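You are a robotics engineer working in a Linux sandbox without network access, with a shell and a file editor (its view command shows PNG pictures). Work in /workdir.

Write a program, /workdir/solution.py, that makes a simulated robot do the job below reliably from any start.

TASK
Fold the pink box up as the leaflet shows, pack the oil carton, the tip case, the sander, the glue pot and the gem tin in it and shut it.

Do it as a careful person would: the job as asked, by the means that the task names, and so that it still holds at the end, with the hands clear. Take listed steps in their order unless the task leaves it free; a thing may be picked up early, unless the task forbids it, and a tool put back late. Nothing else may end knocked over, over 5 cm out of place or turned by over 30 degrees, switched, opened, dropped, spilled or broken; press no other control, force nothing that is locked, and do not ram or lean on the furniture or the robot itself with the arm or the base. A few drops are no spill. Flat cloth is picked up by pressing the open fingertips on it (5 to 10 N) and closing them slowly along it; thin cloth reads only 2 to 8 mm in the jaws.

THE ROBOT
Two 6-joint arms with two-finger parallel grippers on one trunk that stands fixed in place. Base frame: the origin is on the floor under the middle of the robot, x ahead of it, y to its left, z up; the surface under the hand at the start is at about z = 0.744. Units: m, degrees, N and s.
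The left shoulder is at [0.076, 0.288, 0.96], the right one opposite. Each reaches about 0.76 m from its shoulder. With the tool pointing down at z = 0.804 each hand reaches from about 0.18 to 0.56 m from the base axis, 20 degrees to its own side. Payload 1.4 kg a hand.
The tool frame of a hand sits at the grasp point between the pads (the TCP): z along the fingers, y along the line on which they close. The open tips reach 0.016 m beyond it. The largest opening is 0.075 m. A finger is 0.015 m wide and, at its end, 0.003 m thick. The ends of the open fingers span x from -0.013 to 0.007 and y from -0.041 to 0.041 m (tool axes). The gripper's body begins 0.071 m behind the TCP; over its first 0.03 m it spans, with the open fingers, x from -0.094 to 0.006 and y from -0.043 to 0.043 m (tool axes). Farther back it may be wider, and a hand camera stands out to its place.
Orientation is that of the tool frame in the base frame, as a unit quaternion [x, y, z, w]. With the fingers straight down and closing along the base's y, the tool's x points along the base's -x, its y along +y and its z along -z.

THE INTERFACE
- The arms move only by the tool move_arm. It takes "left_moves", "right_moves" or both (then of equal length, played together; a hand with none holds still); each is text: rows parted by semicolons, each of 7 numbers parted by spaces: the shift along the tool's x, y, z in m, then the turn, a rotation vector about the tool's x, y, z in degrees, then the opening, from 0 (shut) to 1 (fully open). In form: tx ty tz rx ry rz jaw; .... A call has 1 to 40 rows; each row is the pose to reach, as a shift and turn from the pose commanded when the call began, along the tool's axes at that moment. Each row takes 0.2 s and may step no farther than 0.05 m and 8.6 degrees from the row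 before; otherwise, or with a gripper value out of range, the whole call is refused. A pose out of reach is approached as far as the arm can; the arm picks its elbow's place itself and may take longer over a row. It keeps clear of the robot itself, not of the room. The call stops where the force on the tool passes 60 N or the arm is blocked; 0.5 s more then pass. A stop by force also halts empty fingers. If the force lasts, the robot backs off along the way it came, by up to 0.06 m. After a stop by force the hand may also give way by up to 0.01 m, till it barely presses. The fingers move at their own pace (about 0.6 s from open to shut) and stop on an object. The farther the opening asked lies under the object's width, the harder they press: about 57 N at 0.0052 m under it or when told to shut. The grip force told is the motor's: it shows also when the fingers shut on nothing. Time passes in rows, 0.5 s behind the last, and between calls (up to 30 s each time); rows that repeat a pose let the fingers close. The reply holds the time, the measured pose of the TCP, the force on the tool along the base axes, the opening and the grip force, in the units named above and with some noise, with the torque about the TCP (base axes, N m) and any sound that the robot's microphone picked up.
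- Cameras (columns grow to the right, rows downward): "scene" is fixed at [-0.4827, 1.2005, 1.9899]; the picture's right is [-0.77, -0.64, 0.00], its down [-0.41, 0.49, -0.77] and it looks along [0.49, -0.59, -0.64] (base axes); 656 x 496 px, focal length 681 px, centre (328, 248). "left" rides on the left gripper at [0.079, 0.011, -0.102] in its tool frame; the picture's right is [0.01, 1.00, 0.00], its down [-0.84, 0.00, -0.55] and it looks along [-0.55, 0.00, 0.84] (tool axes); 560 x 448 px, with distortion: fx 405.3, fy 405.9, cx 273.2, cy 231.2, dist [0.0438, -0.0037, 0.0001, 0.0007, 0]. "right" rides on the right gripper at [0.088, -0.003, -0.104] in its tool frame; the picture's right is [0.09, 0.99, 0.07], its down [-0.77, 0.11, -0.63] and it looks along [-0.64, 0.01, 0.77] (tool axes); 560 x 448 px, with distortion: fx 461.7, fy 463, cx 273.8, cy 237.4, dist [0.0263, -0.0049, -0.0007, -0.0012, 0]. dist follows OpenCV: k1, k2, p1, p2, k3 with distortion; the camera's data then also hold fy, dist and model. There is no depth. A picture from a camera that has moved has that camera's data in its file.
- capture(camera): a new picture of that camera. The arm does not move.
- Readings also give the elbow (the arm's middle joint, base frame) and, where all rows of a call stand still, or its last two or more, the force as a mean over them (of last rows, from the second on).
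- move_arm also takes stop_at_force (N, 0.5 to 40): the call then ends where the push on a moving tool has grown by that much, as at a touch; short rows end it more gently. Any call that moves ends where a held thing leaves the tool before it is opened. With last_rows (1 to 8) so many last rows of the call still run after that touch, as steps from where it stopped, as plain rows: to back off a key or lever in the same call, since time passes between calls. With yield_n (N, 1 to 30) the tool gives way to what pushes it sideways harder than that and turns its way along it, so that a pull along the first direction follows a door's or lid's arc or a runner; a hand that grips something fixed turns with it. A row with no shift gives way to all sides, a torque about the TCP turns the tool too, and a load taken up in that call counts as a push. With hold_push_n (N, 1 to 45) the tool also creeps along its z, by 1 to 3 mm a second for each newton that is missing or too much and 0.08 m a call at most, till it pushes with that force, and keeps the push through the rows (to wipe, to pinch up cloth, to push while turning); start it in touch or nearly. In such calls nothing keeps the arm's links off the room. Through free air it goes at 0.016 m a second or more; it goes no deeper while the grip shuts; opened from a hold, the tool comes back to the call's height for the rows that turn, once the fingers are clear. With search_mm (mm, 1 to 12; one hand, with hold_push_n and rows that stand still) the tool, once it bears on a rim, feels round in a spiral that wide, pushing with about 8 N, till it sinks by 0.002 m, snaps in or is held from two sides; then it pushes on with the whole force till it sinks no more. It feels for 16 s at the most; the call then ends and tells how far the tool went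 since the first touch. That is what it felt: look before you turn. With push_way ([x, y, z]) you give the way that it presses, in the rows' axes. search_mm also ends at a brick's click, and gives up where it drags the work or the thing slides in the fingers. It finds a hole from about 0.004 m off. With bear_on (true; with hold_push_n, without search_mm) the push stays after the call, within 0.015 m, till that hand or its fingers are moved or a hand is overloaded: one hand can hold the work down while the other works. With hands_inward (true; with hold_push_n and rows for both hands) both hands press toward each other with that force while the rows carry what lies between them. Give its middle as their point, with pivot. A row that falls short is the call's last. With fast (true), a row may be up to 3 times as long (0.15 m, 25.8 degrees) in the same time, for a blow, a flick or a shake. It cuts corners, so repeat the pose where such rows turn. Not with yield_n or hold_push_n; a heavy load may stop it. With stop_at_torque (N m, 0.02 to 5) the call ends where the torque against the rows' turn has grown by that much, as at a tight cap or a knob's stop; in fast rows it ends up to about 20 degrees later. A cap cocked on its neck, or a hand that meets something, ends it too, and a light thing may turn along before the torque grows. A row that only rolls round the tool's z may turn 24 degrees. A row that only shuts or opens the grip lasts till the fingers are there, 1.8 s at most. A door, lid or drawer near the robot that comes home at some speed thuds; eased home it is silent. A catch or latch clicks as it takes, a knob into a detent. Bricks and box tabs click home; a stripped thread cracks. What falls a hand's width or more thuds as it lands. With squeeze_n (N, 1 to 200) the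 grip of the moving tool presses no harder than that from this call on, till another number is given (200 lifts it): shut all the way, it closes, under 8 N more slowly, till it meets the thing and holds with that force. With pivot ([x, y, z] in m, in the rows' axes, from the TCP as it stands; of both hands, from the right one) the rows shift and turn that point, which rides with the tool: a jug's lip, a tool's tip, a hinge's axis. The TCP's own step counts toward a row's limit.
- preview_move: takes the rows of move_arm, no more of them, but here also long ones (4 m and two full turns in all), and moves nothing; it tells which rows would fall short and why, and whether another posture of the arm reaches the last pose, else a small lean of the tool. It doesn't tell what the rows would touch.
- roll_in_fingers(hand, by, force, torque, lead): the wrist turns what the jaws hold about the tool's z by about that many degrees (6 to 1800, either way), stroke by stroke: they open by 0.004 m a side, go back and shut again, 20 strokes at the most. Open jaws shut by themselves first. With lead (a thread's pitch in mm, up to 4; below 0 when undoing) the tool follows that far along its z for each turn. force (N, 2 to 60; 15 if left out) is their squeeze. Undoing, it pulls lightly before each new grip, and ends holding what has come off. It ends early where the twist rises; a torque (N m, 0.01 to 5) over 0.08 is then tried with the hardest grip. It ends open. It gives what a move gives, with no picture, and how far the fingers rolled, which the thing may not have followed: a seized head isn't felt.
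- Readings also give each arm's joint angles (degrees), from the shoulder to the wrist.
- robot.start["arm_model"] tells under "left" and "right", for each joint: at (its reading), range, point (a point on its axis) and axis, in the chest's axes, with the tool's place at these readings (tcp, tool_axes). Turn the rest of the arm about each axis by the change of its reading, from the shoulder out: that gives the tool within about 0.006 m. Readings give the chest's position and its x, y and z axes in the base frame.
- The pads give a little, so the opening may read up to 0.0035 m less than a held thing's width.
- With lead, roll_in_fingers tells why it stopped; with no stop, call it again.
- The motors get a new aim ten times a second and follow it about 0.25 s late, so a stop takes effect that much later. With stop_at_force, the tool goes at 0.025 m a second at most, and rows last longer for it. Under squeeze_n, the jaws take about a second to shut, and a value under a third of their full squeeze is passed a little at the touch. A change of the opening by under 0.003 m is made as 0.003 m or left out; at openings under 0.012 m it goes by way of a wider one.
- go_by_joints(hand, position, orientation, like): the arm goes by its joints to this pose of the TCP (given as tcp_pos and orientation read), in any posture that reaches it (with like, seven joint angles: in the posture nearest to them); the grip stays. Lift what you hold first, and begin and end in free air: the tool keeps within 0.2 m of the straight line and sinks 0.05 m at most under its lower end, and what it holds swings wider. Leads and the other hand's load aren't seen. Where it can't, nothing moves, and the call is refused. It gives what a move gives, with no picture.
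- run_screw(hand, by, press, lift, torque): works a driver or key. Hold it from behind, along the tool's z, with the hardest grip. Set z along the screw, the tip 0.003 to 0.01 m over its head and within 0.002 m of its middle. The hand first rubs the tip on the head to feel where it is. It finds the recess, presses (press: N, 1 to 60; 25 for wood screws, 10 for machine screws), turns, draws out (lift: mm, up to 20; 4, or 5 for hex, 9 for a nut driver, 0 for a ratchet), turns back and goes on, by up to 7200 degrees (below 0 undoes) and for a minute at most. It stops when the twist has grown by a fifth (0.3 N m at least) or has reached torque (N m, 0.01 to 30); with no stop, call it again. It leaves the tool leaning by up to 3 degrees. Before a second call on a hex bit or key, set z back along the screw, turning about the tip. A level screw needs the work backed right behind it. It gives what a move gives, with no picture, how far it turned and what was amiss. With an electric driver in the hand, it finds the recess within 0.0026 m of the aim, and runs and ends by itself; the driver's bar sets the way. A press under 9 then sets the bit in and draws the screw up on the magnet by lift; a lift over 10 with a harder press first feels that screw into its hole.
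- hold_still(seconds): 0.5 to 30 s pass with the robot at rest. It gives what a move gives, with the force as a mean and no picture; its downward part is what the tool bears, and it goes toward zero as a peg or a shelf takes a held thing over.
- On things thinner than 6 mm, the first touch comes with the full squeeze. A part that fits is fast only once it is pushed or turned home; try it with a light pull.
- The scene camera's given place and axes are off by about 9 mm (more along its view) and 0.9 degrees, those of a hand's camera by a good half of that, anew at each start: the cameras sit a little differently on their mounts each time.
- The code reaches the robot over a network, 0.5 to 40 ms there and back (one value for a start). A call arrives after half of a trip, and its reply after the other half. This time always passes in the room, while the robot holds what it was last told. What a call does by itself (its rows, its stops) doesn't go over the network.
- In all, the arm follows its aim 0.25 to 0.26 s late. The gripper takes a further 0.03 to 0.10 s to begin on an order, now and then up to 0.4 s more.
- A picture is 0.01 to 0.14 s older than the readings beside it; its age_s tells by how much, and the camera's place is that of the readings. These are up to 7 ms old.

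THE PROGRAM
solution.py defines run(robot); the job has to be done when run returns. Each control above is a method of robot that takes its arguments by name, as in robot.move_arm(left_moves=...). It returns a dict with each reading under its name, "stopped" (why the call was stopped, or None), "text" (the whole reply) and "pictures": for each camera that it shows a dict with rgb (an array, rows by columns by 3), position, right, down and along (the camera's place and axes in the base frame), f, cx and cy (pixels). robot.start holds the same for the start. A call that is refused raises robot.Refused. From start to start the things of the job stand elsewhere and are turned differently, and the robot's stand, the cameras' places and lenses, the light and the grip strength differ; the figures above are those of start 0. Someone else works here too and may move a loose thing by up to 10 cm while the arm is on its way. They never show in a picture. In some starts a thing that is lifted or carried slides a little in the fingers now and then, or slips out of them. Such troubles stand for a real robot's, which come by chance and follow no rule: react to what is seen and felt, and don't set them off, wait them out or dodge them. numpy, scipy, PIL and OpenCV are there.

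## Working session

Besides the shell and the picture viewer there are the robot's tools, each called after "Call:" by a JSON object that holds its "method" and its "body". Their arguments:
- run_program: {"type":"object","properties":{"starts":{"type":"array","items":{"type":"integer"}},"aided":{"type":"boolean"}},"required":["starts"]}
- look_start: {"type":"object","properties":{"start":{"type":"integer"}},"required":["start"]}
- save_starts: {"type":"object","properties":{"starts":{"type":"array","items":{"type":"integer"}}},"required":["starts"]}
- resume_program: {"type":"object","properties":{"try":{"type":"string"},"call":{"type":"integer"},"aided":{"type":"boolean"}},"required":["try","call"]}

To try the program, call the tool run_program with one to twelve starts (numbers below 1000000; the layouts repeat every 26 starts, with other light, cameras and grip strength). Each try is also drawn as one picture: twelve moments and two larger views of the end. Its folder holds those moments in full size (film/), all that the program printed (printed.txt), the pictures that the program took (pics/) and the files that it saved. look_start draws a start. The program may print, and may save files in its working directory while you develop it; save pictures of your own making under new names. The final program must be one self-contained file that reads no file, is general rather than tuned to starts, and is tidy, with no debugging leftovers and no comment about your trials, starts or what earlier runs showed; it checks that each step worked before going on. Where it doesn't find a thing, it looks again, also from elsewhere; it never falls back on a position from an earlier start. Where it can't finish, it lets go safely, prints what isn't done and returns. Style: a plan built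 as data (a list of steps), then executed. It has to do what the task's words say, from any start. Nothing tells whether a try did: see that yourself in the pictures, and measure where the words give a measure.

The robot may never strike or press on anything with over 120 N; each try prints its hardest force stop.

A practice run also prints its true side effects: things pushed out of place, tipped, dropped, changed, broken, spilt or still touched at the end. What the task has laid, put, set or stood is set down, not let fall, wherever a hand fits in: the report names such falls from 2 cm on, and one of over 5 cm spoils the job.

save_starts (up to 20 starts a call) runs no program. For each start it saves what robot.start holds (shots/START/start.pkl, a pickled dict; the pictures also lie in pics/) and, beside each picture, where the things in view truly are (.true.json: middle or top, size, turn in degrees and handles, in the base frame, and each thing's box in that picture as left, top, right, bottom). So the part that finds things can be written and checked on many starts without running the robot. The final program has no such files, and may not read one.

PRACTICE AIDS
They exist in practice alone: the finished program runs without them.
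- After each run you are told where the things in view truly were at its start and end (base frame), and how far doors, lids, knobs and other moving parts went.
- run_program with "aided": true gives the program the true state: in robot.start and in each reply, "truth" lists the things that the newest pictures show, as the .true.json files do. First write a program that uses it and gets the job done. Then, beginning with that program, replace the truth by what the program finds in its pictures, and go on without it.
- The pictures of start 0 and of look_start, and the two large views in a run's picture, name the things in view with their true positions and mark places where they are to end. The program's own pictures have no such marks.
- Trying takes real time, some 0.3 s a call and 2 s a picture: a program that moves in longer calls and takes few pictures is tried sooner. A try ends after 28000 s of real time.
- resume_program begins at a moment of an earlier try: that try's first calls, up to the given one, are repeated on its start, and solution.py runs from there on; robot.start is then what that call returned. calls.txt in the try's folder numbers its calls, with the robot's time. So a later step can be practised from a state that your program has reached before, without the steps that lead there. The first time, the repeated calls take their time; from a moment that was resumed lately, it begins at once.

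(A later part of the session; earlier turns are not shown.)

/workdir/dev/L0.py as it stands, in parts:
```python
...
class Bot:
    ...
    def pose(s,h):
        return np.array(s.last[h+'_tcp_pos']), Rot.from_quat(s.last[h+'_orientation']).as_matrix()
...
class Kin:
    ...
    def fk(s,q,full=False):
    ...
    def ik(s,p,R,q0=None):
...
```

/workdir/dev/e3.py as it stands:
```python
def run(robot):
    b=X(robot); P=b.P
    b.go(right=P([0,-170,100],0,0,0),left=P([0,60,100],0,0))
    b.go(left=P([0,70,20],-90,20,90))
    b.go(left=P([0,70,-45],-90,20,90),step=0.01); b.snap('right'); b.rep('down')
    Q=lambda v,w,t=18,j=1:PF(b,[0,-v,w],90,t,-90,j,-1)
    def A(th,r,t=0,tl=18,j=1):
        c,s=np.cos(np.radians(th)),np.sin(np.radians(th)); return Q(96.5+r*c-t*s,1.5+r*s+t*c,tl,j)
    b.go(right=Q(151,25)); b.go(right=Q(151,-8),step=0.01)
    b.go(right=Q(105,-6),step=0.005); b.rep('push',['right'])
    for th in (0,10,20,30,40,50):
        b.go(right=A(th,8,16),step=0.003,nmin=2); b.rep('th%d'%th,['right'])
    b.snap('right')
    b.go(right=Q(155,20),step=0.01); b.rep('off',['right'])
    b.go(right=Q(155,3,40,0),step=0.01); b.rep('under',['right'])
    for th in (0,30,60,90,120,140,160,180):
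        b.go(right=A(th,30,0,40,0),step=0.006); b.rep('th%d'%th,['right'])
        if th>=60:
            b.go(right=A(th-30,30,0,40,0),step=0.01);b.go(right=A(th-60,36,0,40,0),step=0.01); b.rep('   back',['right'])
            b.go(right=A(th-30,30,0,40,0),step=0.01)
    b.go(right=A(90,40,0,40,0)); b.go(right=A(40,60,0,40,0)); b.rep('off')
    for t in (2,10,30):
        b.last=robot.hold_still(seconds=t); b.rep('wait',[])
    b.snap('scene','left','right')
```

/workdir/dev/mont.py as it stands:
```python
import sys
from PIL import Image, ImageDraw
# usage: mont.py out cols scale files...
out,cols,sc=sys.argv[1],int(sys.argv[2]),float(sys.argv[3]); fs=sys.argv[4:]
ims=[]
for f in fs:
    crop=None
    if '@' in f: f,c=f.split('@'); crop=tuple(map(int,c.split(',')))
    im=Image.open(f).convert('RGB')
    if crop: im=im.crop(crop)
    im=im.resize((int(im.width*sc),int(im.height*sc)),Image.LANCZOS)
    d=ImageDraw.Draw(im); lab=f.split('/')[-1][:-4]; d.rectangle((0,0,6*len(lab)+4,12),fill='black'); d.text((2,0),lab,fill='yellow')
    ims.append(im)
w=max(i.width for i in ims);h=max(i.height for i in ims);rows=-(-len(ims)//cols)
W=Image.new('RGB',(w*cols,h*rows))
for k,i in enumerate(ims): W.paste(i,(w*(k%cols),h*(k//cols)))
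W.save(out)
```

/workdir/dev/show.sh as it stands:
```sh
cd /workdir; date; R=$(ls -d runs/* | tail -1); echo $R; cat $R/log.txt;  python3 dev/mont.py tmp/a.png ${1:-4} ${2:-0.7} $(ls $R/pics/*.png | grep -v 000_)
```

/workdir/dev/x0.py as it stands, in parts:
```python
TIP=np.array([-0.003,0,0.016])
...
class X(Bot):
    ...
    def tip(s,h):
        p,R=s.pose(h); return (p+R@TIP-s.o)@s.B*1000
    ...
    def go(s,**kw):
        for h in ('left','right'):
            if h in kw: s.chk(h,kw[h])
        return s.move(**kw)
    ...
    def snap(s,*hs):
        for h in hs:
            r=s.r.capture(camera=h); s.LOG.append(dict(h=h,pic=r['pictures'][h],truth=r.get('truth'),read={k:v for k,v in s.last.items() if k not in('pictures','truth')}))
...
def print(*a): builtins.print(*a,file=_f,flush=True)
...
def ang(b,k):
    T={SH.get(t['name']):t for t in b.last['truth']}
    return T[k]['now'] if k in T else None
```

```bash
cd /workdir; python3 - <<'E'
s=open('dev/e3.py').read()
a=s.index("    b.go(right=Q(151,25))"); c=s.index("    b.snap('right')\n    b.go(right=Q(155,20)")
s=s[:a]+'''    def tip():
        p,R=b.pose('right'); return np.round((p+R@(TIP+[0,-0.0375,0])-b.o)@b.B*1000,1)[1:]*[-1,1]
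    def T(tag): print(tag,tip(),b.last['right_contact_force'],ang(b,'RS'))
    for tl in (12,12,8,16,20,5):
        b.go(right=Q(150,25,tl)); b.go(right=Q(150,-6,tl),step=0.01); T('down'); w0=tip()[1]
        for v,w in ((140,-2),(132,-2),(124,-3),(114,-4),(104,-5)):
            b.go(right=Q(v,w0+w,tl),step=0.002); T('v%d'%v)
        if tip()[0]<130: continue
        for v,w in ((102,14),(100,22),(96,28),(92,34),(88,40)):
            b.go(right=Q(v,w0+w,tl),step=0.005); T('w%d'%w)
        if ang(b,'RS')>20: break
'''+s[c:]
open('dev/e3.py','w').write(s)
E
cat dev/L0.py dev/x0.py dev/e3.py > solution.py
```

```text
(no output)
```

Call:
{"method": "run_program", "body": {"starts": [15], "aided": true}}

```text
start 15: the program ran to its end; ended at 143 s after 89 calls; force stops 0; side effects: starter box is still touched; picture: runs/011_start15/film.png
truly, at the start (base frame, m): pink box middle [0.407, 0.054, 0.741], turned -92.0 degrees; oil carton middle [0.534, -0.373, 0.757], turned 80.0 degrees; pink box inside top [0.409, 0.054, 0.742], turned -92.0 degrees; tip case middle [0.472, -0.321, 0.756], turned 96.0 degrees; sander middle [0.426, -0.288, 0.757], turned 80.0 degrees; glue pot middle [0.368, -0.253, 0.757], turned 171.0 degrees; gem tin middle [0.367, -0.18, 0.758], turned -13.0 degrees; pink box wall top middle [0.279, 0.059, 0.741], turned to -0.0 degrees (shut 90.0, open 0.0); pink box inner wall middle [0.252, 0.06, 0.741], turned to 0.0 degrees (shut 90.0, open 0.0); pink box front wall middle [0.307, 0.058, 0.741], turned to -0.0 degrees (shut 90.0, open 0.0); pink box right front ear middle [0.301, -0.063, 0.741], turned to -0.0 degrees (shut 90.0, open 0.0); kit goods board middle [0.444, -0.285, 0.744], turned -131.0 degrees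; pink box right side middle [0.403, -0.066, 0.741], turned to 0.0 degrees (shut 90.0, open 0.0); pink box left front ear middle [0.309, 0.178, 0.741], turned to -0.0 degrees (shut 90.0, open 0.0); pink box left side middle [0.412, 0.175, 0.741], turned to 0.0 degrees (shut 90.0, open 0.0); pink box back wall middle [0.508, 0.051, 0.741], turned to -0.0 degrees (shut 90.0, open 0.0)
truly, at the end (base frame, m): pink box middle [0.411, 0.047, 0.741], turned -93.0 degrees; pink box inside top [0.412, 0.047, 0.742], turned -93.0 degrees; gem tin middle [0.367, -0.18, 0.758], turned -13.0 degrees; pink box left side middle [0.417, 0.167, 0.741], turned to 1.4 degrees (shut 90.0, open 0.0); pink box right side middle [0.404, -0.074, 0.742], turned to 3.8 degrees (shut 90.0, open 0.0); pink box right front ear middle [0.302, -0.068, 0.742], turned to 0.3 degrees (shut 90.0, open 0.0); pink box left front ear middle [0.315, 0.173, 0.741], turned to 0.0 degrees (shut 90.0, open 0.0); pink box left back ear middle [0.517, 0.162, 0.741], turned to 0.2 degrees (shut 90.0, open 0.0); pink box right back ear middle [0.505, -0.079, 0.742], turned to 0.5 degrees (shut 90.0, open 0.0); pink box front wall middle [0.31, 0.052, 0.741], turned to 0.2 degrees (shut 90.0, open 0.0); pink box back wall middle [0.511, 0.042, 0.741], turned to 0.0 degrees (shut 90.0, open 0.0); pink box wall top middle [0.283, 0.054, 0.741], turned to -0.1 degrees (shut 90.0, open 0.0); pink box inner wall middle [0.256, 0.055, 0.741], turned to -0.1 degrees (shut 90.0, open 0.0); kit goods board middle [0.444, -0.285, 0.744], turned -131.0 degrees; pink box left lid wing middle [0.616, 0.147, 0.741], turned to 0.5 degrees (shut 90.0, open 0.0); pink box right lid wing middle [0.604, -0.074, 0.741], turned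 to -0.0 degrees (shut 90.0, open 0.0)
truly, parts that move: pink box wall top turns from 90 (shut) to 0 (open) degrees: -0 at the start, -0.1 to -0 on the way, -0.1 at the end; pink box inner wall turns from 90 (shut) to 0 (open) degrees: 0 at the start, -0.1 to 0 on the way, -0.1 at the end; pink box front wall turns from 90 (shut) to 0 (open) degrees: -0 at the start, -0 to 0.5 on the way, 0.2 at the end; pink box right front ear turns from 90 (shut) to 0 (open) degrees: -0 at the start, -0 to 1.2 on the way, 0.3 at the end; pink box right side turns from 90 (shut) to 0 (open) degrees: 0 at the start, 0 to 20.8 on the way, 3.8 at the end; pink box left front ear turns from 90 (shut) to 0 (open) degrees: -0 at the start, -0 to -0 on the way, 0 at the end; pink box left side turns from 90 (shut) to 0 (open) degrees: 0 at the start, 0 to 3.6 on the way, 1.4 at the end; pink box back wall turns from 90 (shut) to 0 (open) degrees: -0 at the start, -0 to 1.1 on the way, 0 at the end
```

```bash
bash /workdir/dev/show.sh 3 0.8
```

```text
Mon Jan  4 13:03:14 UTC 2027
runs/011_start15
down l[ 2 67 -2] F[-6  6 21] r[   1 -169  102] F[-2 -1 -1] box[ 2 -2  1] y-2 t0 | 
down [150.9   0.8] [-1.3, -1.1, 5.3] 0.0
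v140 [143.8   1.9] [-3.2, -2.0, 0.9] 0.0
v132 [143.2   1.3] [-1.8, -4.4, 1.6] -0.0
v124 [142.6   1. ] [-1.7, -5.9, 2.2] -0.0
v114 [142.    0.7] [-2.4, -7.0, 3.1] -0.0
v104 [141.4   0.6] [-1.9, -8.0, 2.8] -0.0
w14 [141.    5.4] [-0.6, -6.9, -1.8] 4.6
w22 [140.7   9. ] [1.1, -6.3, -3.7] 8.8
w28 [140.   15.4] [-1.1, -9.5, -5.5] 11.2
w34 [139.5  19.9] [-2.7, -10.2, -3.2] 12.6
w40 [138.5  26.9] [-1.8, -8.5, -2.2] 14.4
down [150.    0.6] [1.4, 0.3, 6.8] 0.0
v140 [144.3   0.9] [-8.3, -5.1, 1.6] -0.0
v132 [143.7   0.9] [-3.2, -5.1, 1.2] -0.0
v124 [143.1   0.6] [-3.7, -5.4, 2.8] -0.0
v114 [142.7   1. ] [-2.4, -6.7, 3.6] -0.0
v104 [141.8   0.4] [-1.9, -8.4, 3.7] -0.0
w14 [142.1   5.1] [-1.7, -6.7, -1.5] 4.5
w22 [141.7   9. ] [-0.5, -7.8, -3.1] 8.6
w28 [141.1  12.8] [0.0, -7.3, -5.2] 11.2
w34 [139.9  19.2] [-2.6, -9.3, -3.7] 13.5
w40 [139.3  25.5] [-0.4, -9.2, -2.8] 14.6
down [151.  -0.] [1.3, 0.5, 4.1] 0.1
v140 [145.1   0.4] [-8.8, -5.2, 1.8] -0.0
v132 [144.3   0.5] [-2.7, -4.8, 0.7] 0.0
v124 [143.8   0.4] [-2.9, -4.9, 2.9] -0.0
v114 [143.2   1.3] [-3.0, -9.2, 4.5] 1.4
v104 [142.5   3.4] [-2.4, -9.4, 5.7] 4.1
w14 [142.5   6.7] [-1.5, -7.0, -1.7] 6.7
w22 [141.9  11.3] [-2.8, -9.8, -4.9] 10.6
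w28 [141.2  16.2] [-5.1, -13.5, -3.1] 12.7
w34 [140.5  22.5] [-0.8, -8.0, -2.8] 14.1
w40 [139.1  29.7] [0.0, -9.5, -1.9] 17.0
down [149.2   1.1] [1.6, 0.1, 6.4] 1.8
v140 [145.5   1.7] [-3.0, -2.8, 2.4] 1.5
v132 [144.8   1.4] [-1.7, -4.6, 3.3] 1.4
v124 [144.4   1.3] [-2.9, -5.2, 2.7] 1.3
v114 [143.7   0.9] [-1.7, -6.3, 3.1] 1.1
v104 [143.1   0.8] [-2.3, -8.9, 3.8] 1.0
w14 [142.9   3.9] [-0.1, -7.9, -0.8] 3.6
w22 [142.3   8.6] [1.4, -8.5, -6.6] 8.8
w28 [141.7  13.4] [-0.3, -8.2, -3.5] 14.4
w34 [140.7  18.8] [0.2, -7.1, -2.9] 16.1
w40 [139.4  24.8] [0.5, -9.9, -3.2] 20.8
off r[  -3 -120   28] F[ 4  2 -1] box[ 4 -5  1] y-3 t0 | LS=1 RS=5
under r[   2 -149   10] F[0 1 3] box[ 4 -5  1] y-3 t0 | LS=1 RS=2
th0 r[   0 -145    8] F[ -2 -10   9] box[ 4 -5  1] y-3 t0 | LS=1
th30 r[   0 -145    8] F[ 1 -8  2] box[ 4 -5  1] y-3 t0 | LS=1
th60 r[  -7 -117   20] F[ 1  0 -2] box[ 4 -5  1] y-3 t0 | LS=1 RS=4
   back r[   0 -127    9] F[-2  1  3] box[ 4 -5  1] y-3 t0 | LS=1 RS=2
th90 r[ -2 -98  27] F[ 1 -1 -1] box[ 4 -5  1] y-3 t0 | LS=1 RS=3
   back r[   1 -127   20] F[ 3  1 -1] box[ 4 -5  1] y-3 t0 | LS=1 RS=3
th120 r[ -2 -83  29] F[ 0  0 -1] box[ 4 -5  1] y-3 t0 | LS=1 RS=3
   back r[   0 -113   30] F[ 1  1 -1] box[ 4 -5  1] y-3 t0 | LS=1 RS=3
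th140 r[ -2 -74  21] F[-5 -2  2] box[ 4 -5  1] y-3 t0 | LS=1 RS=3
   back r[   0 -102   33] F[ 1  2 -1] box[ 4 -6  1] y-3 t0 | LS=1 RS=3
th160 r[ -2 -69  13] F[-1 -1  1] box[ 4 -6  1] y-3 t0 | LS=1 RS=3
   back r[  0 -89  33] F[ 9  4 -5] box[ 4 -6  1] y-3 t0 | LS=1 RS=3
th180 r[ -1 -70   9] F[-4 -4  5] box[ 4 -6  1] y-3 t0 | LS=1 RS=3
   back r[ -1 -77  30] F[ 3  1 -2] box[ 4 -6  1] y-3 t0 | LS=1 RS=3
off l[ 5 63 -2] F[-3  7 18] r[   0 -141   37] F[ 7  2 -4] box[ 4 -6  1] y-3 t0 | LS=1 RS=3
wait box[ 4 -6  1] y-3 t0 | LS=1 RS=3
wait box[ 4 -6  1] y-3 t0 | LS=1 RS=3
wait box[ 4 -7  1] y-3 t0 | LS=1 RS=3
```

```bash
cd /workdir
python3 - <<'E'
s=open('dev/e3.py').read()
s=s.replace("[0,70,20],-90,20,90","[0,-10,20],-90,35,90").replace("[0,70,-45],-90,20,90","[0,-10,-50],-90,35,90")
s=s.replace("(88,40))","(88,40),(84,48),(80,52))").replace("(12,12,8,16,20,5)","(15,12,18)")
s=s.replace("for th in (0,30,60,90,120,140,160,180)","for th in (10,30,60,90,120,140,160,180,200)").replace("A(th,30,0,40,0)","A(th,32,12,30,0)").replace(",0,40,0)",",0,30,0)").replace("Q(155,3,40,0)","Q(155,3,30,0)").replace("A(th-60,36,0,30,0)","A(th-50,36,0,30,0)")
open('dev/e3.py','w').write(s)
E
cat dev/L0.py dev/x0.py dev/e3.py > solution.py
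```

```text
(no output)
```

Call:
{"method": "run_program", "body": {"starts": [15], "aided": true}}

```text
start 15: the program ran to its end; ended at 122 s after 66 calls; force stops 0; side effects: starter box is still touched; picture: runs/012_start15/film.png
truly, at the start (base frame, m): pink box middle [0.407, 0.054, 0.741], turned -92.0 degrees; oil carton middle [0.534, -0.373, 0.757], turned 80.0 degrees; pink box inside top [0.409, 0.054, 0.742], turned -92.0 degrees; tip case middle [0.472, -0.321, 0.756], turned 96.0 degrees; sander middle [0.426, -0.288, 0.757], turned 80.0 degrees; glue pot middle [0.368, -0.253, 0.757], turned 171.0 degrees; gem tin middle [0.367, -0.18, 0.758], turned -13.0 degrees; pink box wall top middle [0.279, 0.059, 0.741], turned to -0.0 degrees (shut 90.0, open 0.0); pink box inner wall middle [0.252, 0.06, 0.741], turned to 0.0 degrees (shut 90.0, open 0.0); pink box front wall middle [0.307, 0.058, 0.741], turned to -0.0 degrees (shut 90.0, open 0.0); pink box right front ear middle [0.301, -0.063, 0.741], turned to -0.0 degrees (shut 90.0, open 0.0); kit goods board middle [0.444, -0.285, 0.744], turned -131.0 degrees; pink box right side middle [0.403, -0.066, 0.741], turned to 0.0 degrees (shut 90.0, open 0.0); pink box left front ear middle [0.309, 0.178, 0.741], turned to -0.0 degrees (shut 90.0, open 0.0); pink box left side middle [0.412, 0.175, 0.741], turned to 0.0 degrees (shut 90.0, open 0.0); pink box back wall middle [0.508, 0.051, 0.741], turned to -0.0 degrees (shut 90.0, open 0.0)
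truly, at the end (base frame, m): pink box middle [0.415, 0.039, 0.741], turned -92.0 degrees; oil carton middle [0.534, -0.373, 0.757], turned 80.0 degrees; pink box inside top [0.417, 0.039, 0.742], turned -92.0 degrees; sander middle [0.426, -0.288, 0.757], turned 80.0 degrees; glue pot middle [0.368, -0.253, 0.757], turned 171.0 degrees; gem tin middle [0.367, -0.18, 0.758], turned -13.0 degrees; pink box right side middle [0.411, -0.081, 0.741], turned to 0.0 degrees (shut 90.0, open 0.0); pink box front wall middle [0.315, 0.043, 0.741], turned to 0.0 degrees (shut 90.0, open 0.0); pink box right front ear middle [0.308, -0.077, 0.741], turned to 0.0 degrees (shut 90.0, open 0.0); pink box back wall middle [0.516, 0.035, 0.741], turned to 0.0 degrees (shut 90.0, open 0.0); pink box left side middle [0.42, 0.16, 0.741], turned to 0.0 degrees (shut 90.0, open 0.0); pink box right back ear middle [0.511, -0.085, 0.741], turned to 0.0 degrees (shut 90.0, open 0.0); pink box wall top middle [0.287, 0.044, 0.741], turned to -0.0 degrees (shut 90.0, open 0.0); pink box left front ear middle [0.318, 0.164, 0.741], turned to 0.0 degrees (shut 90.0, open 0.0); pink box inner wall middle [0.261, 0.045, 0.741], turned to -0.0 degrees (shut 90.0, open 0.0); pink box left back ear middle [0.52, 0.156, 0.741], turned to 0.0 degrees (shut 90.0, open 0.0)
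truly, parts that move: pink box wall top turns from 90 (shut) to 0 (open) degrees: -0 at the start, -0 to -0 on the way, -0 at the end; pink box inner wall turns from 90 (shut) to 0 (open) degrees: 0 at the start, 0 to 0 on the way, -0 at the end; pink box front wall turns from 90 (shut) to 0 (open) degrees: -0 at the start, -0 to -0 on the way, 0 at the end; pink box right front ear turns from 90 (shut) to 0 (open) degrees: -0 at the start, -0 to -0 on the way, 0 at the end; pink box right side turns from 90 (shut) to 0 (open) degrees: 0 at the start, 0 to 0 on the way, 0 at the end; pink box left front ear turns from 90 (shut) to 0 (open) degrees: -0 at the start, -0 to -0 on the way, 0 at the end; pink box left side turns from 90 (shut) to 0 (open) degrees: 0 at the start, 0 to 0 on the way, 0 at the end; pink box back wall turns from 90 (shut) to 0 (open) degrees: -0 at the start, -0 to -0 on the way, 0 at the end
```

```bash
bash /workdir/dev/show.sh 3 0.8
```

```text
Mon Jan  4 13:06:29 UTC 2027
runs/012_start15
down l[  7 -24  -1] F[-4  5 16] r[   1 -169  102] F[-2 -1 -1] box[  7 -13   1] y-2 t0 | 
down [150.7   3.6] [-3.1, -1.7, 6.2] -0.0
v140 [143.1   4.5] [-2.4, -1.1, 1.5] -0.0
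v132 [140.1   4.6] [-3.1, -3.5, 1.1] -0.0
v124 [134.4   4.5] [-2.8, -3.6, 2.4] -0.0
v114 [128.4   4.3] [-2.9, -4.5, 2.1] -0.0
v104 [117.4   4.2] [-0.6, -2.2, 3.4] -0.0
down [148.1   3.3] [1.0, 0.7, 4.2] -0.0
v140 [142.7   5.1] [-2.3, -2.5, 1.0] -0.0
v132 [139.3   4.1] [-2.9, -3.4, 1.8] -0.0
v124 [134.6   4. ] [-3.1, -3.3, 2.0] -0.0
v114 [126.8   4.3] [-3.2, -3.1, 1.1] -0.0
v104 [120.6   4.1] [-2.7, -4.4, 2.8] -0.0
down [149.3   4.1] [-1.4, -0.9, 5.1] -0.0
v140 [146.    5.7] [-3.1, -4.0, 1.7] -0.0
v132 [135.5   4.8] [-3.5, -2.0, 1.3] -0.0
v124 [134.7   4.7] [-2.8, -3.9, 2.3] -0.0
v114 [128.4   4.8] [-3.5, -4.2, 2.4] -0.0
v104 [121.7   4.8] [1.6, -2.7, 3.1] -0.0
off r[  -2 -120   29] F[ 3  2 -2] box[  8 -14   1] y-2 t0 | 
under r[   0 -153    7] F[1 1 1] box[  8 -14   1] y-2 t0 | 
th10 r[  -2 -127   15] F[ 0 -1  0] box[  8 -14   1] y-2 t0 | 
th30 r[  -2 -119   25] F[ 0  0 -2] box[  8 -14   1] y-2 t0 | 
th60 r[  -2 -103   31] F[ 0 -1 -1] box[  8 -14   1] y-2 t0 | 
   back r[   1 -132   10] F[0 1 1] box[  8 -14   1] y-2 t0 | 
th90 r[  0 -85  32] F[-1  0  0] box[  8 -14   1] y-2 t0 | 
   back r[  -2 -124   22] F[ 8  2 -2] box[  8 -14   1] y-2 t0 | 
th120 r[ -2 -71  26] F[-2 -2  1] box[  8 -14   1] y-2 t0 | 
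   back r[   0 -108   32] F[ 1  2 -2] box[  8 -14   1] y-2 t0 | 
th140 r[ -1 -65  15] F[-7 -4  1] box[  8 -14   1] y-2 t0 | 
   back r[  0 -97  34] F[ 1  1 -1] box[  8 -14   1] y-2 t0 | 
th160 r[ -2 -68   8] F[-6 -6  5] box[  8 -14   1] y-2 t0 | 
   back r[  0 -84  33] F[ 8  4 -3] box[  8 -14   1] y-2 t0 | 
th180 r[ -1 -71   7] F[-6 -6 11] box[  8 -14   1] y-2 t0 | 
   back r[  1 -73  27] F[ 3  1 -2] box[  8 -14   1] y-2 t0 | 
th200 r[  1 -70   7] F[ 2 -5 12] box[  8 -14   1] y-2 t0 | 
   back r[ -3 -67  16] F[ 2  2 -2] box[  8 -14   1] y-2 t0 | 
off l[  7 -26  -1] F[-3  5 15] r[   0 -141   37] F[ 5  2 -3] box[  8 -14   1] y-2 t0 | 
wait box[  9 -15   1] y-2 t0 | 
wait box[  9 -15   1] y-2 t0 | 
wait box[  9 -15   1] y-2 t0 | 
```

```bash
cd /workdir; cat > tmp/t.py <<'E'
import sys; sys.path.insert(0,'dev')
from L0 import *
L=pickle.load(open('runs/005_start15/log.pkl','rb')); d=pickle.load(open('shots/15/start.pkl','rb'))
for h in ('left','right'):
    K=Kin(d,h); D=[];T=[]
    for l in L:
        if l['h']!=h: continue
        r=l['read']; q=np.array(r[h+'_joint angles'])[Kin.IDX]; pp,RR,P,A=K.fk(q,True); J=np.r_[np.cross(A,pp-P).T,A.T]
        c=l['cmd'][h]; p=np.array(r[h+'_tcp_pos']); R=Rot.from_quat(r[h+'_orientation']).as_matrix()
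        dq=np.radians(K.ik(p,R,q)[0]-K.ik(c[0],c[1],q)[0]); tau=J.T@np.r_[r[h+'_contact_force'],r[h+'_ft_torque']]
        print(np.round(np.degrees(dq),2),np.round(tau,2)); D.append(dq);T.append(tau)
    D=np.array(D);T=np.array(T); print(h,[np.round(np.polyfit(D[:,i],T[:,i],1),2) for i in range(6)])
E
python3 tmp/t.py
```

```text
[-0.08 -0.24  0.24 -0.5   0.1  -0.42] [ 0.    0.8   2.75  2.26  0.28 -0.43]
[ 0.08  0.48 -0.13  0.13  0.12  0.3 ] [ 0.37 -1.09 -3.02 -2.29 -0.14  0.25]
[ 0.08 -0.3   0.2   0.13  0.27  0.01] [-0.17  1.74  3.92  3.1   0.06  0.03]
[ 0.11 -0.04 -0.02 -0.32  0.38  0.04] [-0.02 -0.69 -1.5  -0.85  0.1  -0.09]
[-0.    0.68 -0.69  0.72  0.19  0.47] [ 0.33 -0.06  0.03  0.11 -0.1   0.12]
[ 0.01  0.81 -0.54  0.57  0.07 -0.35] [ 0.38  0.3   0.86  0.65 -0.09 -0.06]
[-0.01  0.25  0.    0.16  0.06  0.26] [ 0.33 -0.7  -2.93 -2.05 -0.01 -0.32]
[ 0.28 -0.33  0.24  0.14  0.3   0.16] [-0.21  0.89  2.67  1.83  0.07 -0.07]
[ 0.03 -0.47  0.49 -0.34 -0.1   0.05] [ 0.12  1.13  2.69  1.77 -0.08 -0.03]
[ 0.06 -3.6  -0.82  4.38  0.08  0.21] [-0.08 -4.19 -0.7   1.42 -0.03  0.03]
left [array([-72.59,   0.18]), array([50.99,  0.06]), array([144.29,   0.74]), array([7.14, 0.53]), array([18.59, -0.04]), array([23.18, -0.09])]
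[ 0.01 -0.32  0.12 -0.02 -0.06  0.36] [-0.48  3.03  4.84  4.22  0.07 -0.29]
[ 0.11 -0.92  1.46 -0.74 -0.43  0.19] [ 0.58 -0.55  0.34  1.11 -0.16  0.12]
[-0.11  0.73 -0.13 -0.13 -0.15  0.32] [-0.16  2.06  3.22  2.23 -0.03  0.34]
[ 0.2   0.27  0.3  -0.15  0.17 -0.16] [-0.12 -0.68 -2.54 -2.29  0.07  0.21]
[-0.11  0.43 -0.13  0.15 -0.13  0.29] [-0.05 -0.71 -1.79 -1.32  0.03 -0.14]
[ 0.17 -0.58  0.07  0.16  0.27  0.05] [-0.03  0.66  2.24  1.72 -0.01 -0.07]
[-0.02 -0.77  0.81 -0.48 -0.26  0.01] [-0.09  1.94  4.28  3.39 -0.01 -0.13]
[ 0.02 -3.25 -0.32  3.18 -0.15  0.04] [-0.08 -3.47 -1.23  0.6  -0.   -0.05]
right [array([38.29, -0.08]), array([59.47,  0.86]), array([36.36,  1.  ]), array([-15.49,   1.27]), array([11.71,  0.01]), array([-13.36,   0.03])]
```

```bash
cd /workdir; mkdir -p src; cat > src/a_head.py <<'E'
"""Fold the pink mailer box as its leaflet shows, pack the five goods and shut the lid."""
from dataclasses import dataclass, field, replace

import cv2
import numpy as np
from scipy.ndimage import map_coordinates
from scipy.optimize import least_squares
from scipy.spatial.transform import Rotation

HANDS = ("left", "right")
OTHER = {"left": "right", "right": "left"}
SIGN = {"left": 1, "right": -1}
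X, Y, Z = np.eye(3)
DOWN = np.diag([-1.0, 1.0, -1.0])
TIP = np.array([-0.003, 0.0, 0.016])  # middle of the fingertips, tool axes
OPENING = 0.075


class Failed(Exception):
    """A step could not be brought to its end."""


def rot(axis, degrees):
    """Rotation matrix about a unit axis; an array of angles gives a stack of them."""
    a = np.radians(np.asarray(degrees, float))[..., None, None]
    k = np.cross(np.eye(3), axis)
    return np.eye(3) + np.sin(a) * k + (1 - np.cos(a)) * (k @ k)


def rotvec(matrix):
    return Rotation.from_matrix(matrix).as_rotvec()


def unrotvec(vector):
    return Rotation.from_rotvec(vector).as_matrix()


def wrap(degrees, period=360):
    return (degrees + period / 2) % period - period / 2


def heading(vector):
    return np.degrees(np.arctan2(vector[1], vector[0]))


def attitude(azimuth, tilt, roll=0):
    """Tool axes with the fingers tilted from straight down toward an azimuth, then rolled."""
    return rot(Z, azimuth) @ rot(Y, -np.asarray(tilt)) @ rot(Z, roll) @ DOWN


E
cat > src/b_arm.py <<'E'
class Arm:
    """Kinematics and joint springs of one arm."""

    JOINTS = [0, 1, 3, 4, 5, 6]
    SQUARE = np.array([0.0, 0.0, 90.0, 0.0, 90.0, 0.0])  # upper arm upright, the rest level
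    STIFFNESS = np.array([80.0, 80.0, 80.0, 10.0, 10.0, 10.0])  # N m / rad

    def __init__(self, start, hand):
        model = start["arm_model"][hand]
        chest, origin = np.array(start["chest axes"]), np.array(start["chest position"])
        self.zero = np.array(model["at"])[self.JOINTS]
        self.limits = np.array(model["range"])[self.JOINTS]
        self.points = np.array(model["point"])[self.JOINTS] @ chest + origin
        axes = np.array(model["axis"])[self.JOINTS] @ chest
        self.axes = axes / np.linalg.norm(axes, axis=1)[:, None]
        self.tcp = np.array(model["tcp"]) @ chest + origin
        self.tool = unrotvec(rotvec((np.array(model["tool_axes"]) @ chest).T))
        links, shifts = self.links(self.SQUARE)
        self.tcp, self.tool = self.forward(self.SQUARE)
        self.points = np.einsum("kij,kj->ki", links, self.points) + shifts
        self.axes = np.round(np.einsum("kij,kj->ki", links, self.axes))
        self.zero = self.SQUARE

    def links(self, q):
        """Turn and shift of each link from where it is in the square posture."""
        turn, shift, turns, shifts = np.eye(3), np.zeros(3), [], []
        for k, (point, axis) in enumerate(zip(self.points, self.axes)):
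            after = turn @ rot(axis, q[..., k] - self.zero[k])
            turn, shift = after, shift + (turn - after) @ point
            turns.append(turn)
            shifts.append(shift)
        return np.stack(turns, -3), np.stack(shifts, -2)

    def forward(self, q):
        turns, shifts = self.links(q)
        return turns[..., 5, :, :] @ self.tcp + shifts[..., 5, :], turns[..., 5, :, :] @ self.tool

    def inverse(self, tcp, axes):
        """Joint angles for a pose, and the room (degrees) left to the joints' ends."""
        base, shoulder, elbow, wrist, knuckle, flange = self.points
        centre = np.array([knuckle[0], flange[1], flange[2]])
        hand = axes @ self.tool.T
        w = tcp + hand @ (centre - self.tcp) - base
        yaw = np.degrees(np.arctan2(w[..., 1], w[..., 0]))
        hand = rot(Z, -yaw) @ hand
        pitch = np.arctan2(-hand[..., 2, 0], hand[..., 0, 0])
        swing = np.degrees(np.arcsin(np.clip(hand[..., 1, 0], -1, 1)))
        rest = rot(Z, -swing) @ rot(Y, -np.degrees(pitch)) @ hand
        roll = np.degrees(np.arctan2(rest[..., 2, 1], rest[..., 1, 1]))
        fore, last = elbow - wrist, centre[0] - wrist[0]
        a, b = elbow[2] - shoulder[2], np.hypot(fore[0], fore[2])
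        out = np.hypot(w[..., 0], w[..., 1]) - last * np.cos(pitch) - (shoulder - base)[0]
        up = w[..., 2] + last * np.sin(pitch) - (shoulder - base)[2]
        cosine = (out ** 2 + up ** 2 - a * a - b * b) / (2 * a * b)
        bend = np.arccos(np.clip(cosine, -1, 1))
        q1 = np.degrees(np.arctan2(out, up) - np.arctan2(b * np.sin(bend), a + b * np.cos(bend)))
        q2 = np.degrees(bend + np.arctan2(-fore[2], -fore[0]))
        q = np.stack([yaw * self.axes[0, 2], q1, q2, np.degrees(pitch) - q1 - q2 + 90,
                      90 + swing * self.axes[4, 2], roll * self.axes[5, 0]], -1)
        room = np.minimum(q - self.limits[:, 0], self.limits[:, 1] - q).min(-1)
        return q, np.minimum(room, np.degrees(bend) - 15 - 100 * np.maximum(cosine - 1, 0))

    def jacobian(self, q, point):
        """How a point of the hand moves with each joint (m / rad), one row for each joint."""
        turns, shifts = self.links(q)
        axes = np.einsum("...kij,kj->...ki", turns, self.axes)
        points = np.einsum("...kij,kj->...ki", turns, self.points) + shifts
        return np.cross(axes, point[..., None, :] - points)

    def strain(self, q, point, force):
        """How far (degrees) the joints' aims must lead for the point to push with this force."""
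        torque = np.einsum("...ki,...i->...k", self.jacobian(q, point), force)
        return np.degrees(torque / self.STIFFNESS)


E
cat > src/c_rig.py <<'E'
@dataclass
class Aim:
    """Where a point of the tool is to be, and the force with which it is to push there."""

    at: np.ndarray
    axes: np.ndarray
    jaw: float = 0.0
    force: np.ndarray = field(default_factory=lambda: np.zeros(3))
    point: np.ndarray = field(default_factory=TIP.copy)

    def about(self, point):
        return replace(self, at=self.at + self.axes @ (point - self.point), point=point)

    def shifted(self, by):
        return replace(self, at=self.at + by, force=np.zeros(3))


class Rig:
    """Both arms, commanded by aims in the base frame."""

    FRICTION = np.array([0.1, 0.5, 0.25, 0.3, 0.2, 0.3])  # degrees by which a joint trails

    def __init__(self, robot):
        self.robot, self.reply = robot, robot.start
        self.arm = {h: Arm(robot.start, h) for h in HANDS}
        self.offset = {h: np.zeros(6) for h in HANDS}  # true joint angles less their readings
        self.sent = {h: self.reading(h) for h in HANDS}
        self.lead = {h: np.zeros(6) for h in HANDS}
        self.aim = {h: Aim(self.where(h), self.axes(h), 1.0) for h in HANDS}
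        self.heard = ""

    def reading(self, hand):
        return (np.array(self.reply[hand + "_tcp_pos"]),
                Rotation.from_quat(self.reply[hand + "_orientation"]).as_matrix())

    def joints(self, hand):
        return self.arm[hand].inverse(*self.reading(hand))[0]

    def axes(self, hand):
        return self.arm[hand].forward(self.joints(hand) + self.offset[hand])[1]

    def where(self, hand, point=TIP):
        tcp, axes = self.arm[hand].forward(self.joints(hand) + self.offset[hand])
        return tcp + axes @ point

    def gap(self, hand):
        return self.reply[hand + "_gripper_width"]

    def course(self, hand, first, last, rows):
        """Poses to command on the straight way between two aims."""
        arm, first = self.arm[hand], first.about(last.point)
        s = np.linspace(0, 1, rows + 1)[:, None]
        at = first.at + s * (last.at - first.at)
        axes = first.axes @ unrotvec(s * rotvec(first.axes.T @ last.axes))
        q = arm.inverse(at - axes @ last.point, axes)[0]
        steps = np.diff(q, axis=0)
        q = (q + arm.strain(q, at, first.force + s * (last.force - first.force)))[1:]
        for k, step in enumerate(steps):
            self.lead[hand] = np.clip(self.lead[hand] + 2 * step, -self.FRICTION, self.FRICTION)
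            q[k] += self.lead[hand] - self.offset[hand]
        q = np.clip(q, arm.limits[:, 0] + 0.5, arm.limits[:, 1] - 0.5)
        return list(zip(*arm.forward(q), first.jaw + s[1:, 0] * (last.jaw - first.jaw)))

    def move(self, aims, speed=0.2, rows=1, **options):
        """Take each hand through its aim or list of aims; false if a row fell short."""
        ways = {h: a if isinstance(a, list) else [a] for h, a in aims.items()}
        poses = {h: [] for h in ways}
        for k in range(max(map(len, ways.values()))):
            ends = {h: way[min(k, len(way) - 1)] for h, way in ways.items()}
            need = [rows]
            for h, end in ends.items():
                now = self.aim[h].about(end.point)
                need += [np.linalg.norm(end.at - now.at) / (0.2 * speed),
                         np.degrees(np.linalg.norm(rotvec(now.axes.T @ end.axes))) / 7.5,
                         np.linalg.norm(end.force - now.force) / 5]
            for h, end in ends.items():
                poses[h] += self.course(h, self.aim[h], end, int(np.ceil(max(need))))
                self.aim[h] = end
        return self.send(poses, **options)

    def send(self, poses, **options):
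        """Play commanded poses, split so that no row and no call is too long."""
        rows, before = [], {h: self.sent[h] for h in poses}
        for row in zip(*poses.values()):
            row = dict(zip(poses, row))
            steps = {h: (p - before[h][0], rotvec(before[h][1].T @ r)) for h, (p, r, _) in row.items()}
            parts = 1 + int(max(max(np.linalg.norm(d) / 0.049, np.degrees(np.linalg.norm(t)) / 8.4)
                                for d, t in steps.values()))
            for s in np.arange(1, parts + 1) / parts:
                rows.append({h: (before[h][0] + s * d, before[h][1] @ unrotvec(s * t), row[h][2])
                             for h, (d, t) in steps.items()})
            before = row
        for k in range(0, len(rows), 40):
            moves = {}
            for h in poses:
                origin, axes = self.sent[h]
                moves[h + "_moves"] = "; ".join(
                    " ".join(f"{v:.5f}" for v in (*(p - origin) @ axes, *np.degrees(rotvec(axes.T @ r)), jaw))
                    for p, r, jaw in (row[h] for row in rows[k:k + 40]))
                self.sent[h] = rows[k:k + 40][-1][h][:2]
            self.reply = self.robot.move_arm(**moves, **options)
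            self.heard += self.reply["text"]
            lost = [h for h in HANDS if self.reply["stopped"] or h + " hand out of reach" in self.reply["text"]]
            for h in lost:
                self.sent[h] = self.reading(h)
                self.aim[h] = Aim(self.where(h), self.axes(h), self.aim[h].jaw)
            if lost:
                return False
        return True


E
cat > dev/x1.py <<'E'
import builtins, pickle, json, time
np.set_printoptions(precision=4, suppress=True, linewidth=200)
_f=open('log.txt','w')
def print(*a): builtins.print(*a,file=_f,flush=True)
def S(a,k=1,d=0): return ','.join(('%.'+str(d)+'f')%(x*k) for x in np.ravel(a))
SH={'pink box left side':'LS','pink box right side':'RS','pink box left front ear':'LFE','pink box right front ear':'RFE','pink box left back ear':'LBE','pink box right back ear':'RBE','pink box front wall':'FW','pink box wall top':'WT','pink box inner wall':'IW','pink box back wall':'BW','pink box lid':'LID','pink box left lid wing':'LW','pink box right lid wing':'RW','pink box lid flap':'FL'}
class Spy:
    def __init__(s,robot): s.r=robot; s.start=robot.start; s.Refused=robot.Refused; s.LOG=[]; s.last=robot.start; s.T={}; s.see(robot.start)
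    def see(s,r):
        s.fresh={SH.get(t['name'],t['name']) for t in r.get('truth',[])}
        s.T.update({SH.get(t['name'],t['name']):t for t in r.get('truth',[])})
    def __getattr__(s,n):
        def f(**kw):
            r=getattr(s.r,n)(**kw)
            if 'truth' in r: s.see(r)
            if n=='capture': s.LOG.append(dict(h=kw['camera'],pic=r['pictures'][kw['camera']],truth=r.get('truth'),read={k:v for k,v in s.last.items() if k not in('pictures','truth')}))
            elif n!='preview_move':
                s.last=r
                ex=[l for l in r['text'].split('\n') if l.split(':')[0] not in s.keys and 'joints allow' not in l and 'stops so far' not in l]
                if ex: print('  !!',*ex)
            return r
        return f
    keys=['t','chest position','chest axes']+[h+'_'+k for h in HANDS for k in 'tcp_pos,orientation,contact_force,ft_torque,gripper_width,grip_force,joint angles,elbow'.split(',')]
    def angles(s): return ' '.join('%s=%.0f'%(v,s.T[v]['now']) for v in SH.values() if v in s.fresh and abs(s.T[v]['now'])>1.5)
class XR(Rig):
    def __init__(s,robot):
        if 'arm_model' not in robot.start: robot.start['arm_model']=ARM
        Rig.__init__(s,Spy(robot)); s.frame()
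    def frame(s):
        t=s.robot.T['pink box']; s.o=np.array(t['centre'])-[0,0,0.0015]; s.B=rot(Z,t['yaw']+90)
    def A(s,uvw,az,tilt,roll=0,j=0,F=(0,0,0),side=0):
        return Aim(s.o+s.B@np.array(uvw)/1000,s.B@attitude(az,tilt,roll),j,s.B@np.array(F,float),TIP+Y*side*j*0.0375)
    def tip(s,h): return (s.where(h,s.aim[h].point)-s.o)@s.B*1000
    def go(s,speed=0.2,rows=1,**kw):
        aims={h:kw.pop(h) for h in HANDS if h in kw}
        for h,a in aims.items():
            for e in (a if isinstance(a,list) else [a]):
                q,room=s.arm[h].inverse(e.at-e.axes@e.point,e.axes)
                if room<0: print('UNREACH',h,S(q),S(room))
        return s.move(aims,speed,rows,**kw)
    def ang(s,k): return s.robot.T[k]['now']
    def rep(s,tag,hands=HANDS):
        out=tag; t=s.robot.T['pink box']
        for h in hands: out+=' %s %s F%s'%(h[0],S(s.tip(h)),S(-np.array(s.reply[h+'_contact_force'])@s.B))
        print(out,'box',S((t['centre']-s.o)@s.B,1000),'y%d t%d |'%(t['yaw']+90,t['tilt']),s.robot.angles())
    def snap(s,*hs):
        for h in hs: s.robot.capture(camera=h)
    def wait(s,t): s.reply=s.robot.hold_still(seconds=t)
    def save(s): pickle.dump(s.robot.LOG,open('log.pkl','wb'))
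E
python3 -c "
import pickle
print('ARM=',pickle.load(open('shots/15/start.pkl','rb'))['arm_model'])" >> dev/x1.py
cat > dev/e4.py <<'E'
def lift(b,h,tl=14):
    sg=SIGN[h]
    def Q(v,w,fv=0,fw=0,t=tl,j=1): return b.A([0,sg*v,w],-90*sg,t,90*sg,j,[0,-sg*fv,fw],sg)
    b.go(**{h:[Q(151,60),Q(151,15)]}); b.go(**{h:Q(151,0,0,-3)},speed=0.04); b.rep('down',[h]); w0=b.tip(h)[2]
    b.go(**{h:[Q(146,w0,1,-0.7),Q(142,w0,2.5,-0.7),Q(142,w0,5,-1.5),Q(142,w0,9,-2)]},rows=3); b.rep('pushed',[h]); v0=abs(b.tip(h)[1])
    for th,fr,ft in ((0,9,1),(10,9,3),(20,8,4),(30,7,4),(45,6,4),(60,5,4)):
        c,s=np.cos(np.radians(th)),np.sin(np.radians(th))
        b.go(**{h:Q(v0-48+48*c,w0+48*s,fr*c+ft*s,ft*c-fr*s,tl+th/4)},speed=0.03); b.rep('th%d'%th,[h])
    return Q
def run(robot):
    b=XR(robot); A=b.A
    b.go(right=A([0,-170,100],0,0,0),left=A([0,60,100],0,0))
    b.go(left=A([0,-10,20],-90,35,90)); b.rep('over')
    b.go(left=A([0,-10,2],-90,35,90,F=[0,0,-3]),speed=0.04); b.rep('touch')
    b.go(left=A(b.tip('left'),-90,35,90,F=[0,0,-25])); b.snap('right','scene'); b.rep('down')
    Q=lift(b,'right'); h='right'
    b.snap('right')
    b.go(right=Q(160,25,0,0,30),speed=0.05); b.rep('off',[h])
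    def C(th,r,ft=0):
        c,s=np.cos(np.radians(th)),np.sin(np.radians(th)); return Q(96.5+r*c+4*s,1.5+r*s-4*c,ft*s,ft*c,30,0)
    b.go(right=Q(155,6,0,0,30,0),rows=4); b.go(right=C(20,36),speed=0.05); b.rep('under',[h])
    for th in (30,50,70,90,105,120,135,150,165):
        b.go(right=C(th,36,5),speed=0.04); b.wait(0.6); b.rep('th%d'%th,[h])
        if th>=70:
            b.go(right=[C(th-20,36),C(th-50,36)],speed=0.06); b.rep('   back',[h])
            b.go(right=C(th-20,36),speed=0.06)
    b.go(right=[C(90,40),C(40,60)]); b.rep('off')
    for t in (2,10,30): b.wait(t); b.rep('wait',[])
    b.snap('scene','left','right')
E
cat > dev/mk.sh <<'E'
cd /workdir; cat src/a_head.py src/b_arm.py src/c_rig.py dev/x1.py "$@" > solution.py; python3 -m py_compile solution.py
E
bash dev/mk.sh dev/e4.py
cat > tmp/t.py <<'E'
import sys; sys.path.insert(0,'.')
from solution import *
from builtins import print
d=pickle.load(open('shots/15/start.pkl','rb'))
for h in HANDS:
    a=Arm(d,h); q=np.random.uniform([-40,0,40,-40,30,-100],[60,80,120,80,150,100],(200,6)); q=q[q[:,1:4].sum(1)<230]
    print(np.abs(a.inverse(*a.forward(q))[0]-q).max(0), a.inverse(np.array(d[h+'_tcp_pos']),Rotation.from_quat(d[h+'_orientation']).as_matrix()),d[h+'_joint angles'])
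E
python3 tmp/t.py; rm -f log.txt
```

```text
[0.0055 0.0189 0.0304 0.0202 0.0039 0.0083] (array([48.2206, 25.2455, 75.1303, 79.1492, 90.1899, 47.8754]), np.float64(8.850797620387112)) [48.3, 25.2, 0.0, 75.1, 79.2, 90.2, 48.0]
[0.0043 0.0235 0.0337 0.0137 0.0035 0.0075] (array([  3.14  ,  -2.7677, 113.8417,  68.678 ,  89.6682,   3.2532]), np.float64(19.321987877634328)) [3.2, -2.8, 0.0, 113.8, 68.8, 89.7, 3.3]
```

Call:
{"method": "run_program", "body": {"starts": [15], "aided": true}}

```text
start 15: the program ran to its end; ended at 101 s after 58 calls; force stops 0; side effects: starter box is still touched; picture: runs/013_start15/film.png
truly, at the start (base frame, m): pink box middle [0.407, 0.054, 0.741], turned -92.0 degrees; oil carton middle [0.534, -0.373, 0.757], turned 80.0 degrees; pink box inside top [0.409, 0.054, 0.742], turned -92.0 degrees; tip case middle [0.472, -0.321, 0.756], turned 96.0 degrees; sander middle [0.426, -0.288, 0.757], turned 80.0 degrees; glue pot middle [0.368, -0.253, 0.757], turned 171.0 degrees; gem tin middle [0.367, -0.18, 0.758], turned -13.0 degrees; pink box wall top middle [0.279, 0.059, 0.741], turned to -0.0 degrees (shut 90.0, open 0.0); pink box inner wall middle [0.252, 0.06, 0.741], turned to 0.0 degrees (shut 90.0, open 0.0); pink box front wall middle [0.307, 0.058, 0.741], turned to -0.0 degrees (shut 90.0, open 0.0); pink box right front ear middle [0.301, -0.063, 0.741], turned to -0.0 degrees (shut 90.0, open 0.0); kit goods board middle [0.444, -0.285, 0.744], turned -131.0 degrees; pink box right side middle [0.403, -0.066, 0.741], turned to 0.0 degrees (shut 90.0, open 0.0); pink box left front ear middle [0.309, 0.178, 0.741], turned to -0.0 degrees (shut 90.0, open 0.0); pink box left side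 middle [0.412, 0.175, 0.741], turned to 0.0 degrees (shut 90.0, open 0.0); pink box back wall middle [0.508, 0.051, 0.741], turned to -0.0 degrees (shut 90.0, open 0.0)
truly, at the end (base frame, m): pink box middle [0.407, 0.055, 0.741], turned -92.0 degrees; oil carton middle [0.534, -0.373, 0.757], turned 80.0 degrees; pink box inside top [0.409, 0.055, 0.742], turned -92.0 degrees; gem tin middle [0.367, -0.18, 0.758], turned -13.0 degrees; pink box right side middle [0.403, -0.066, 0.741], turned to 1.1 degrees (shut 90.0, open 0.0); pink box front wall middle [0.307, 0.058, 0.741], turned to -0.0 degrees (shut 90.0, open 0.0); pink box back wall middle [0.508, 0.051, 0.741], turned to 0.0 degrees (shut 90.0, open 0.0); pink box right front ear middle [0.301, -0.062, 0.741], turned to -0.0 degrees (shut 90.0, open 0.0); pink box left side middle [0.411, 0.175, 0.741], turned to 0.0 degrees (shut 90.0, open 0.0); pink box right back ear middle [0.503, -0.069, 0.741], turned to 0.0 degrees (shut 90.0, open 0.0); pink box wall top middle [0.279, 0.059, 0.741], turned to -0.0 degrees (shut 90.0, open 0.0); pink box inner wall middle [0.252, 0.06, 0.741], turned to -0.0 degrees (shut 90.0, open 0.0); pink box left front ear middle [0.309, 0.179, 0.741], turned to -0.0 degrees (shut 90.0, open 0.0); pink box left back ear middle [0.512, 0.172, 0.741], turned to 0.0 degrees (shut 90.0, open 0.0); kit goods board middle [0.444, -0.285, 0.744], turned -131.0 degrees; pink box lid middle [0.603, 0.048, 0.741], turned to -0.0 degrees (shut 90.0, open 0.0)
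truly, parts that move: pink box wall top turns from 90 (shut) to 0 (open) degrees: -0 at the start, -0 to -0 on the way, -0 at the end; pink box inner wall turns from 90 (shut) to 0 (open) degrees: 0 at the start, 0 to 0 on the way, -0 at the end; pink box front wall turns from 90 (shut) to 0 (open) degrees: -0 at the start, -0 to -0 on the way, -0 at the end; pink box right front ear turns from 90 (shut) to 0 (open) degrees: -0 at the start, -0 to -0 on the way, -0 at the end; pink box right side turns from 90 (shut) to 0 (open) degrees: 0 at the start, 0 to 17.2 on the way, 1.1 at the end; pink box left front ear turns from 90 (shut) to 0 (open) degrees: -0 at the start, -0 to -0 on the way, -0 at the end; pink box left side turns from 90 (shut) to 0 (open) degrees: 0 at the start, 0 to 0 on the way, 0 at the end; pink box back wall turns from 90 (shut) to 0 (open) degrees: -0 at the start, -0 to -0 on the way, 0 at the end
```

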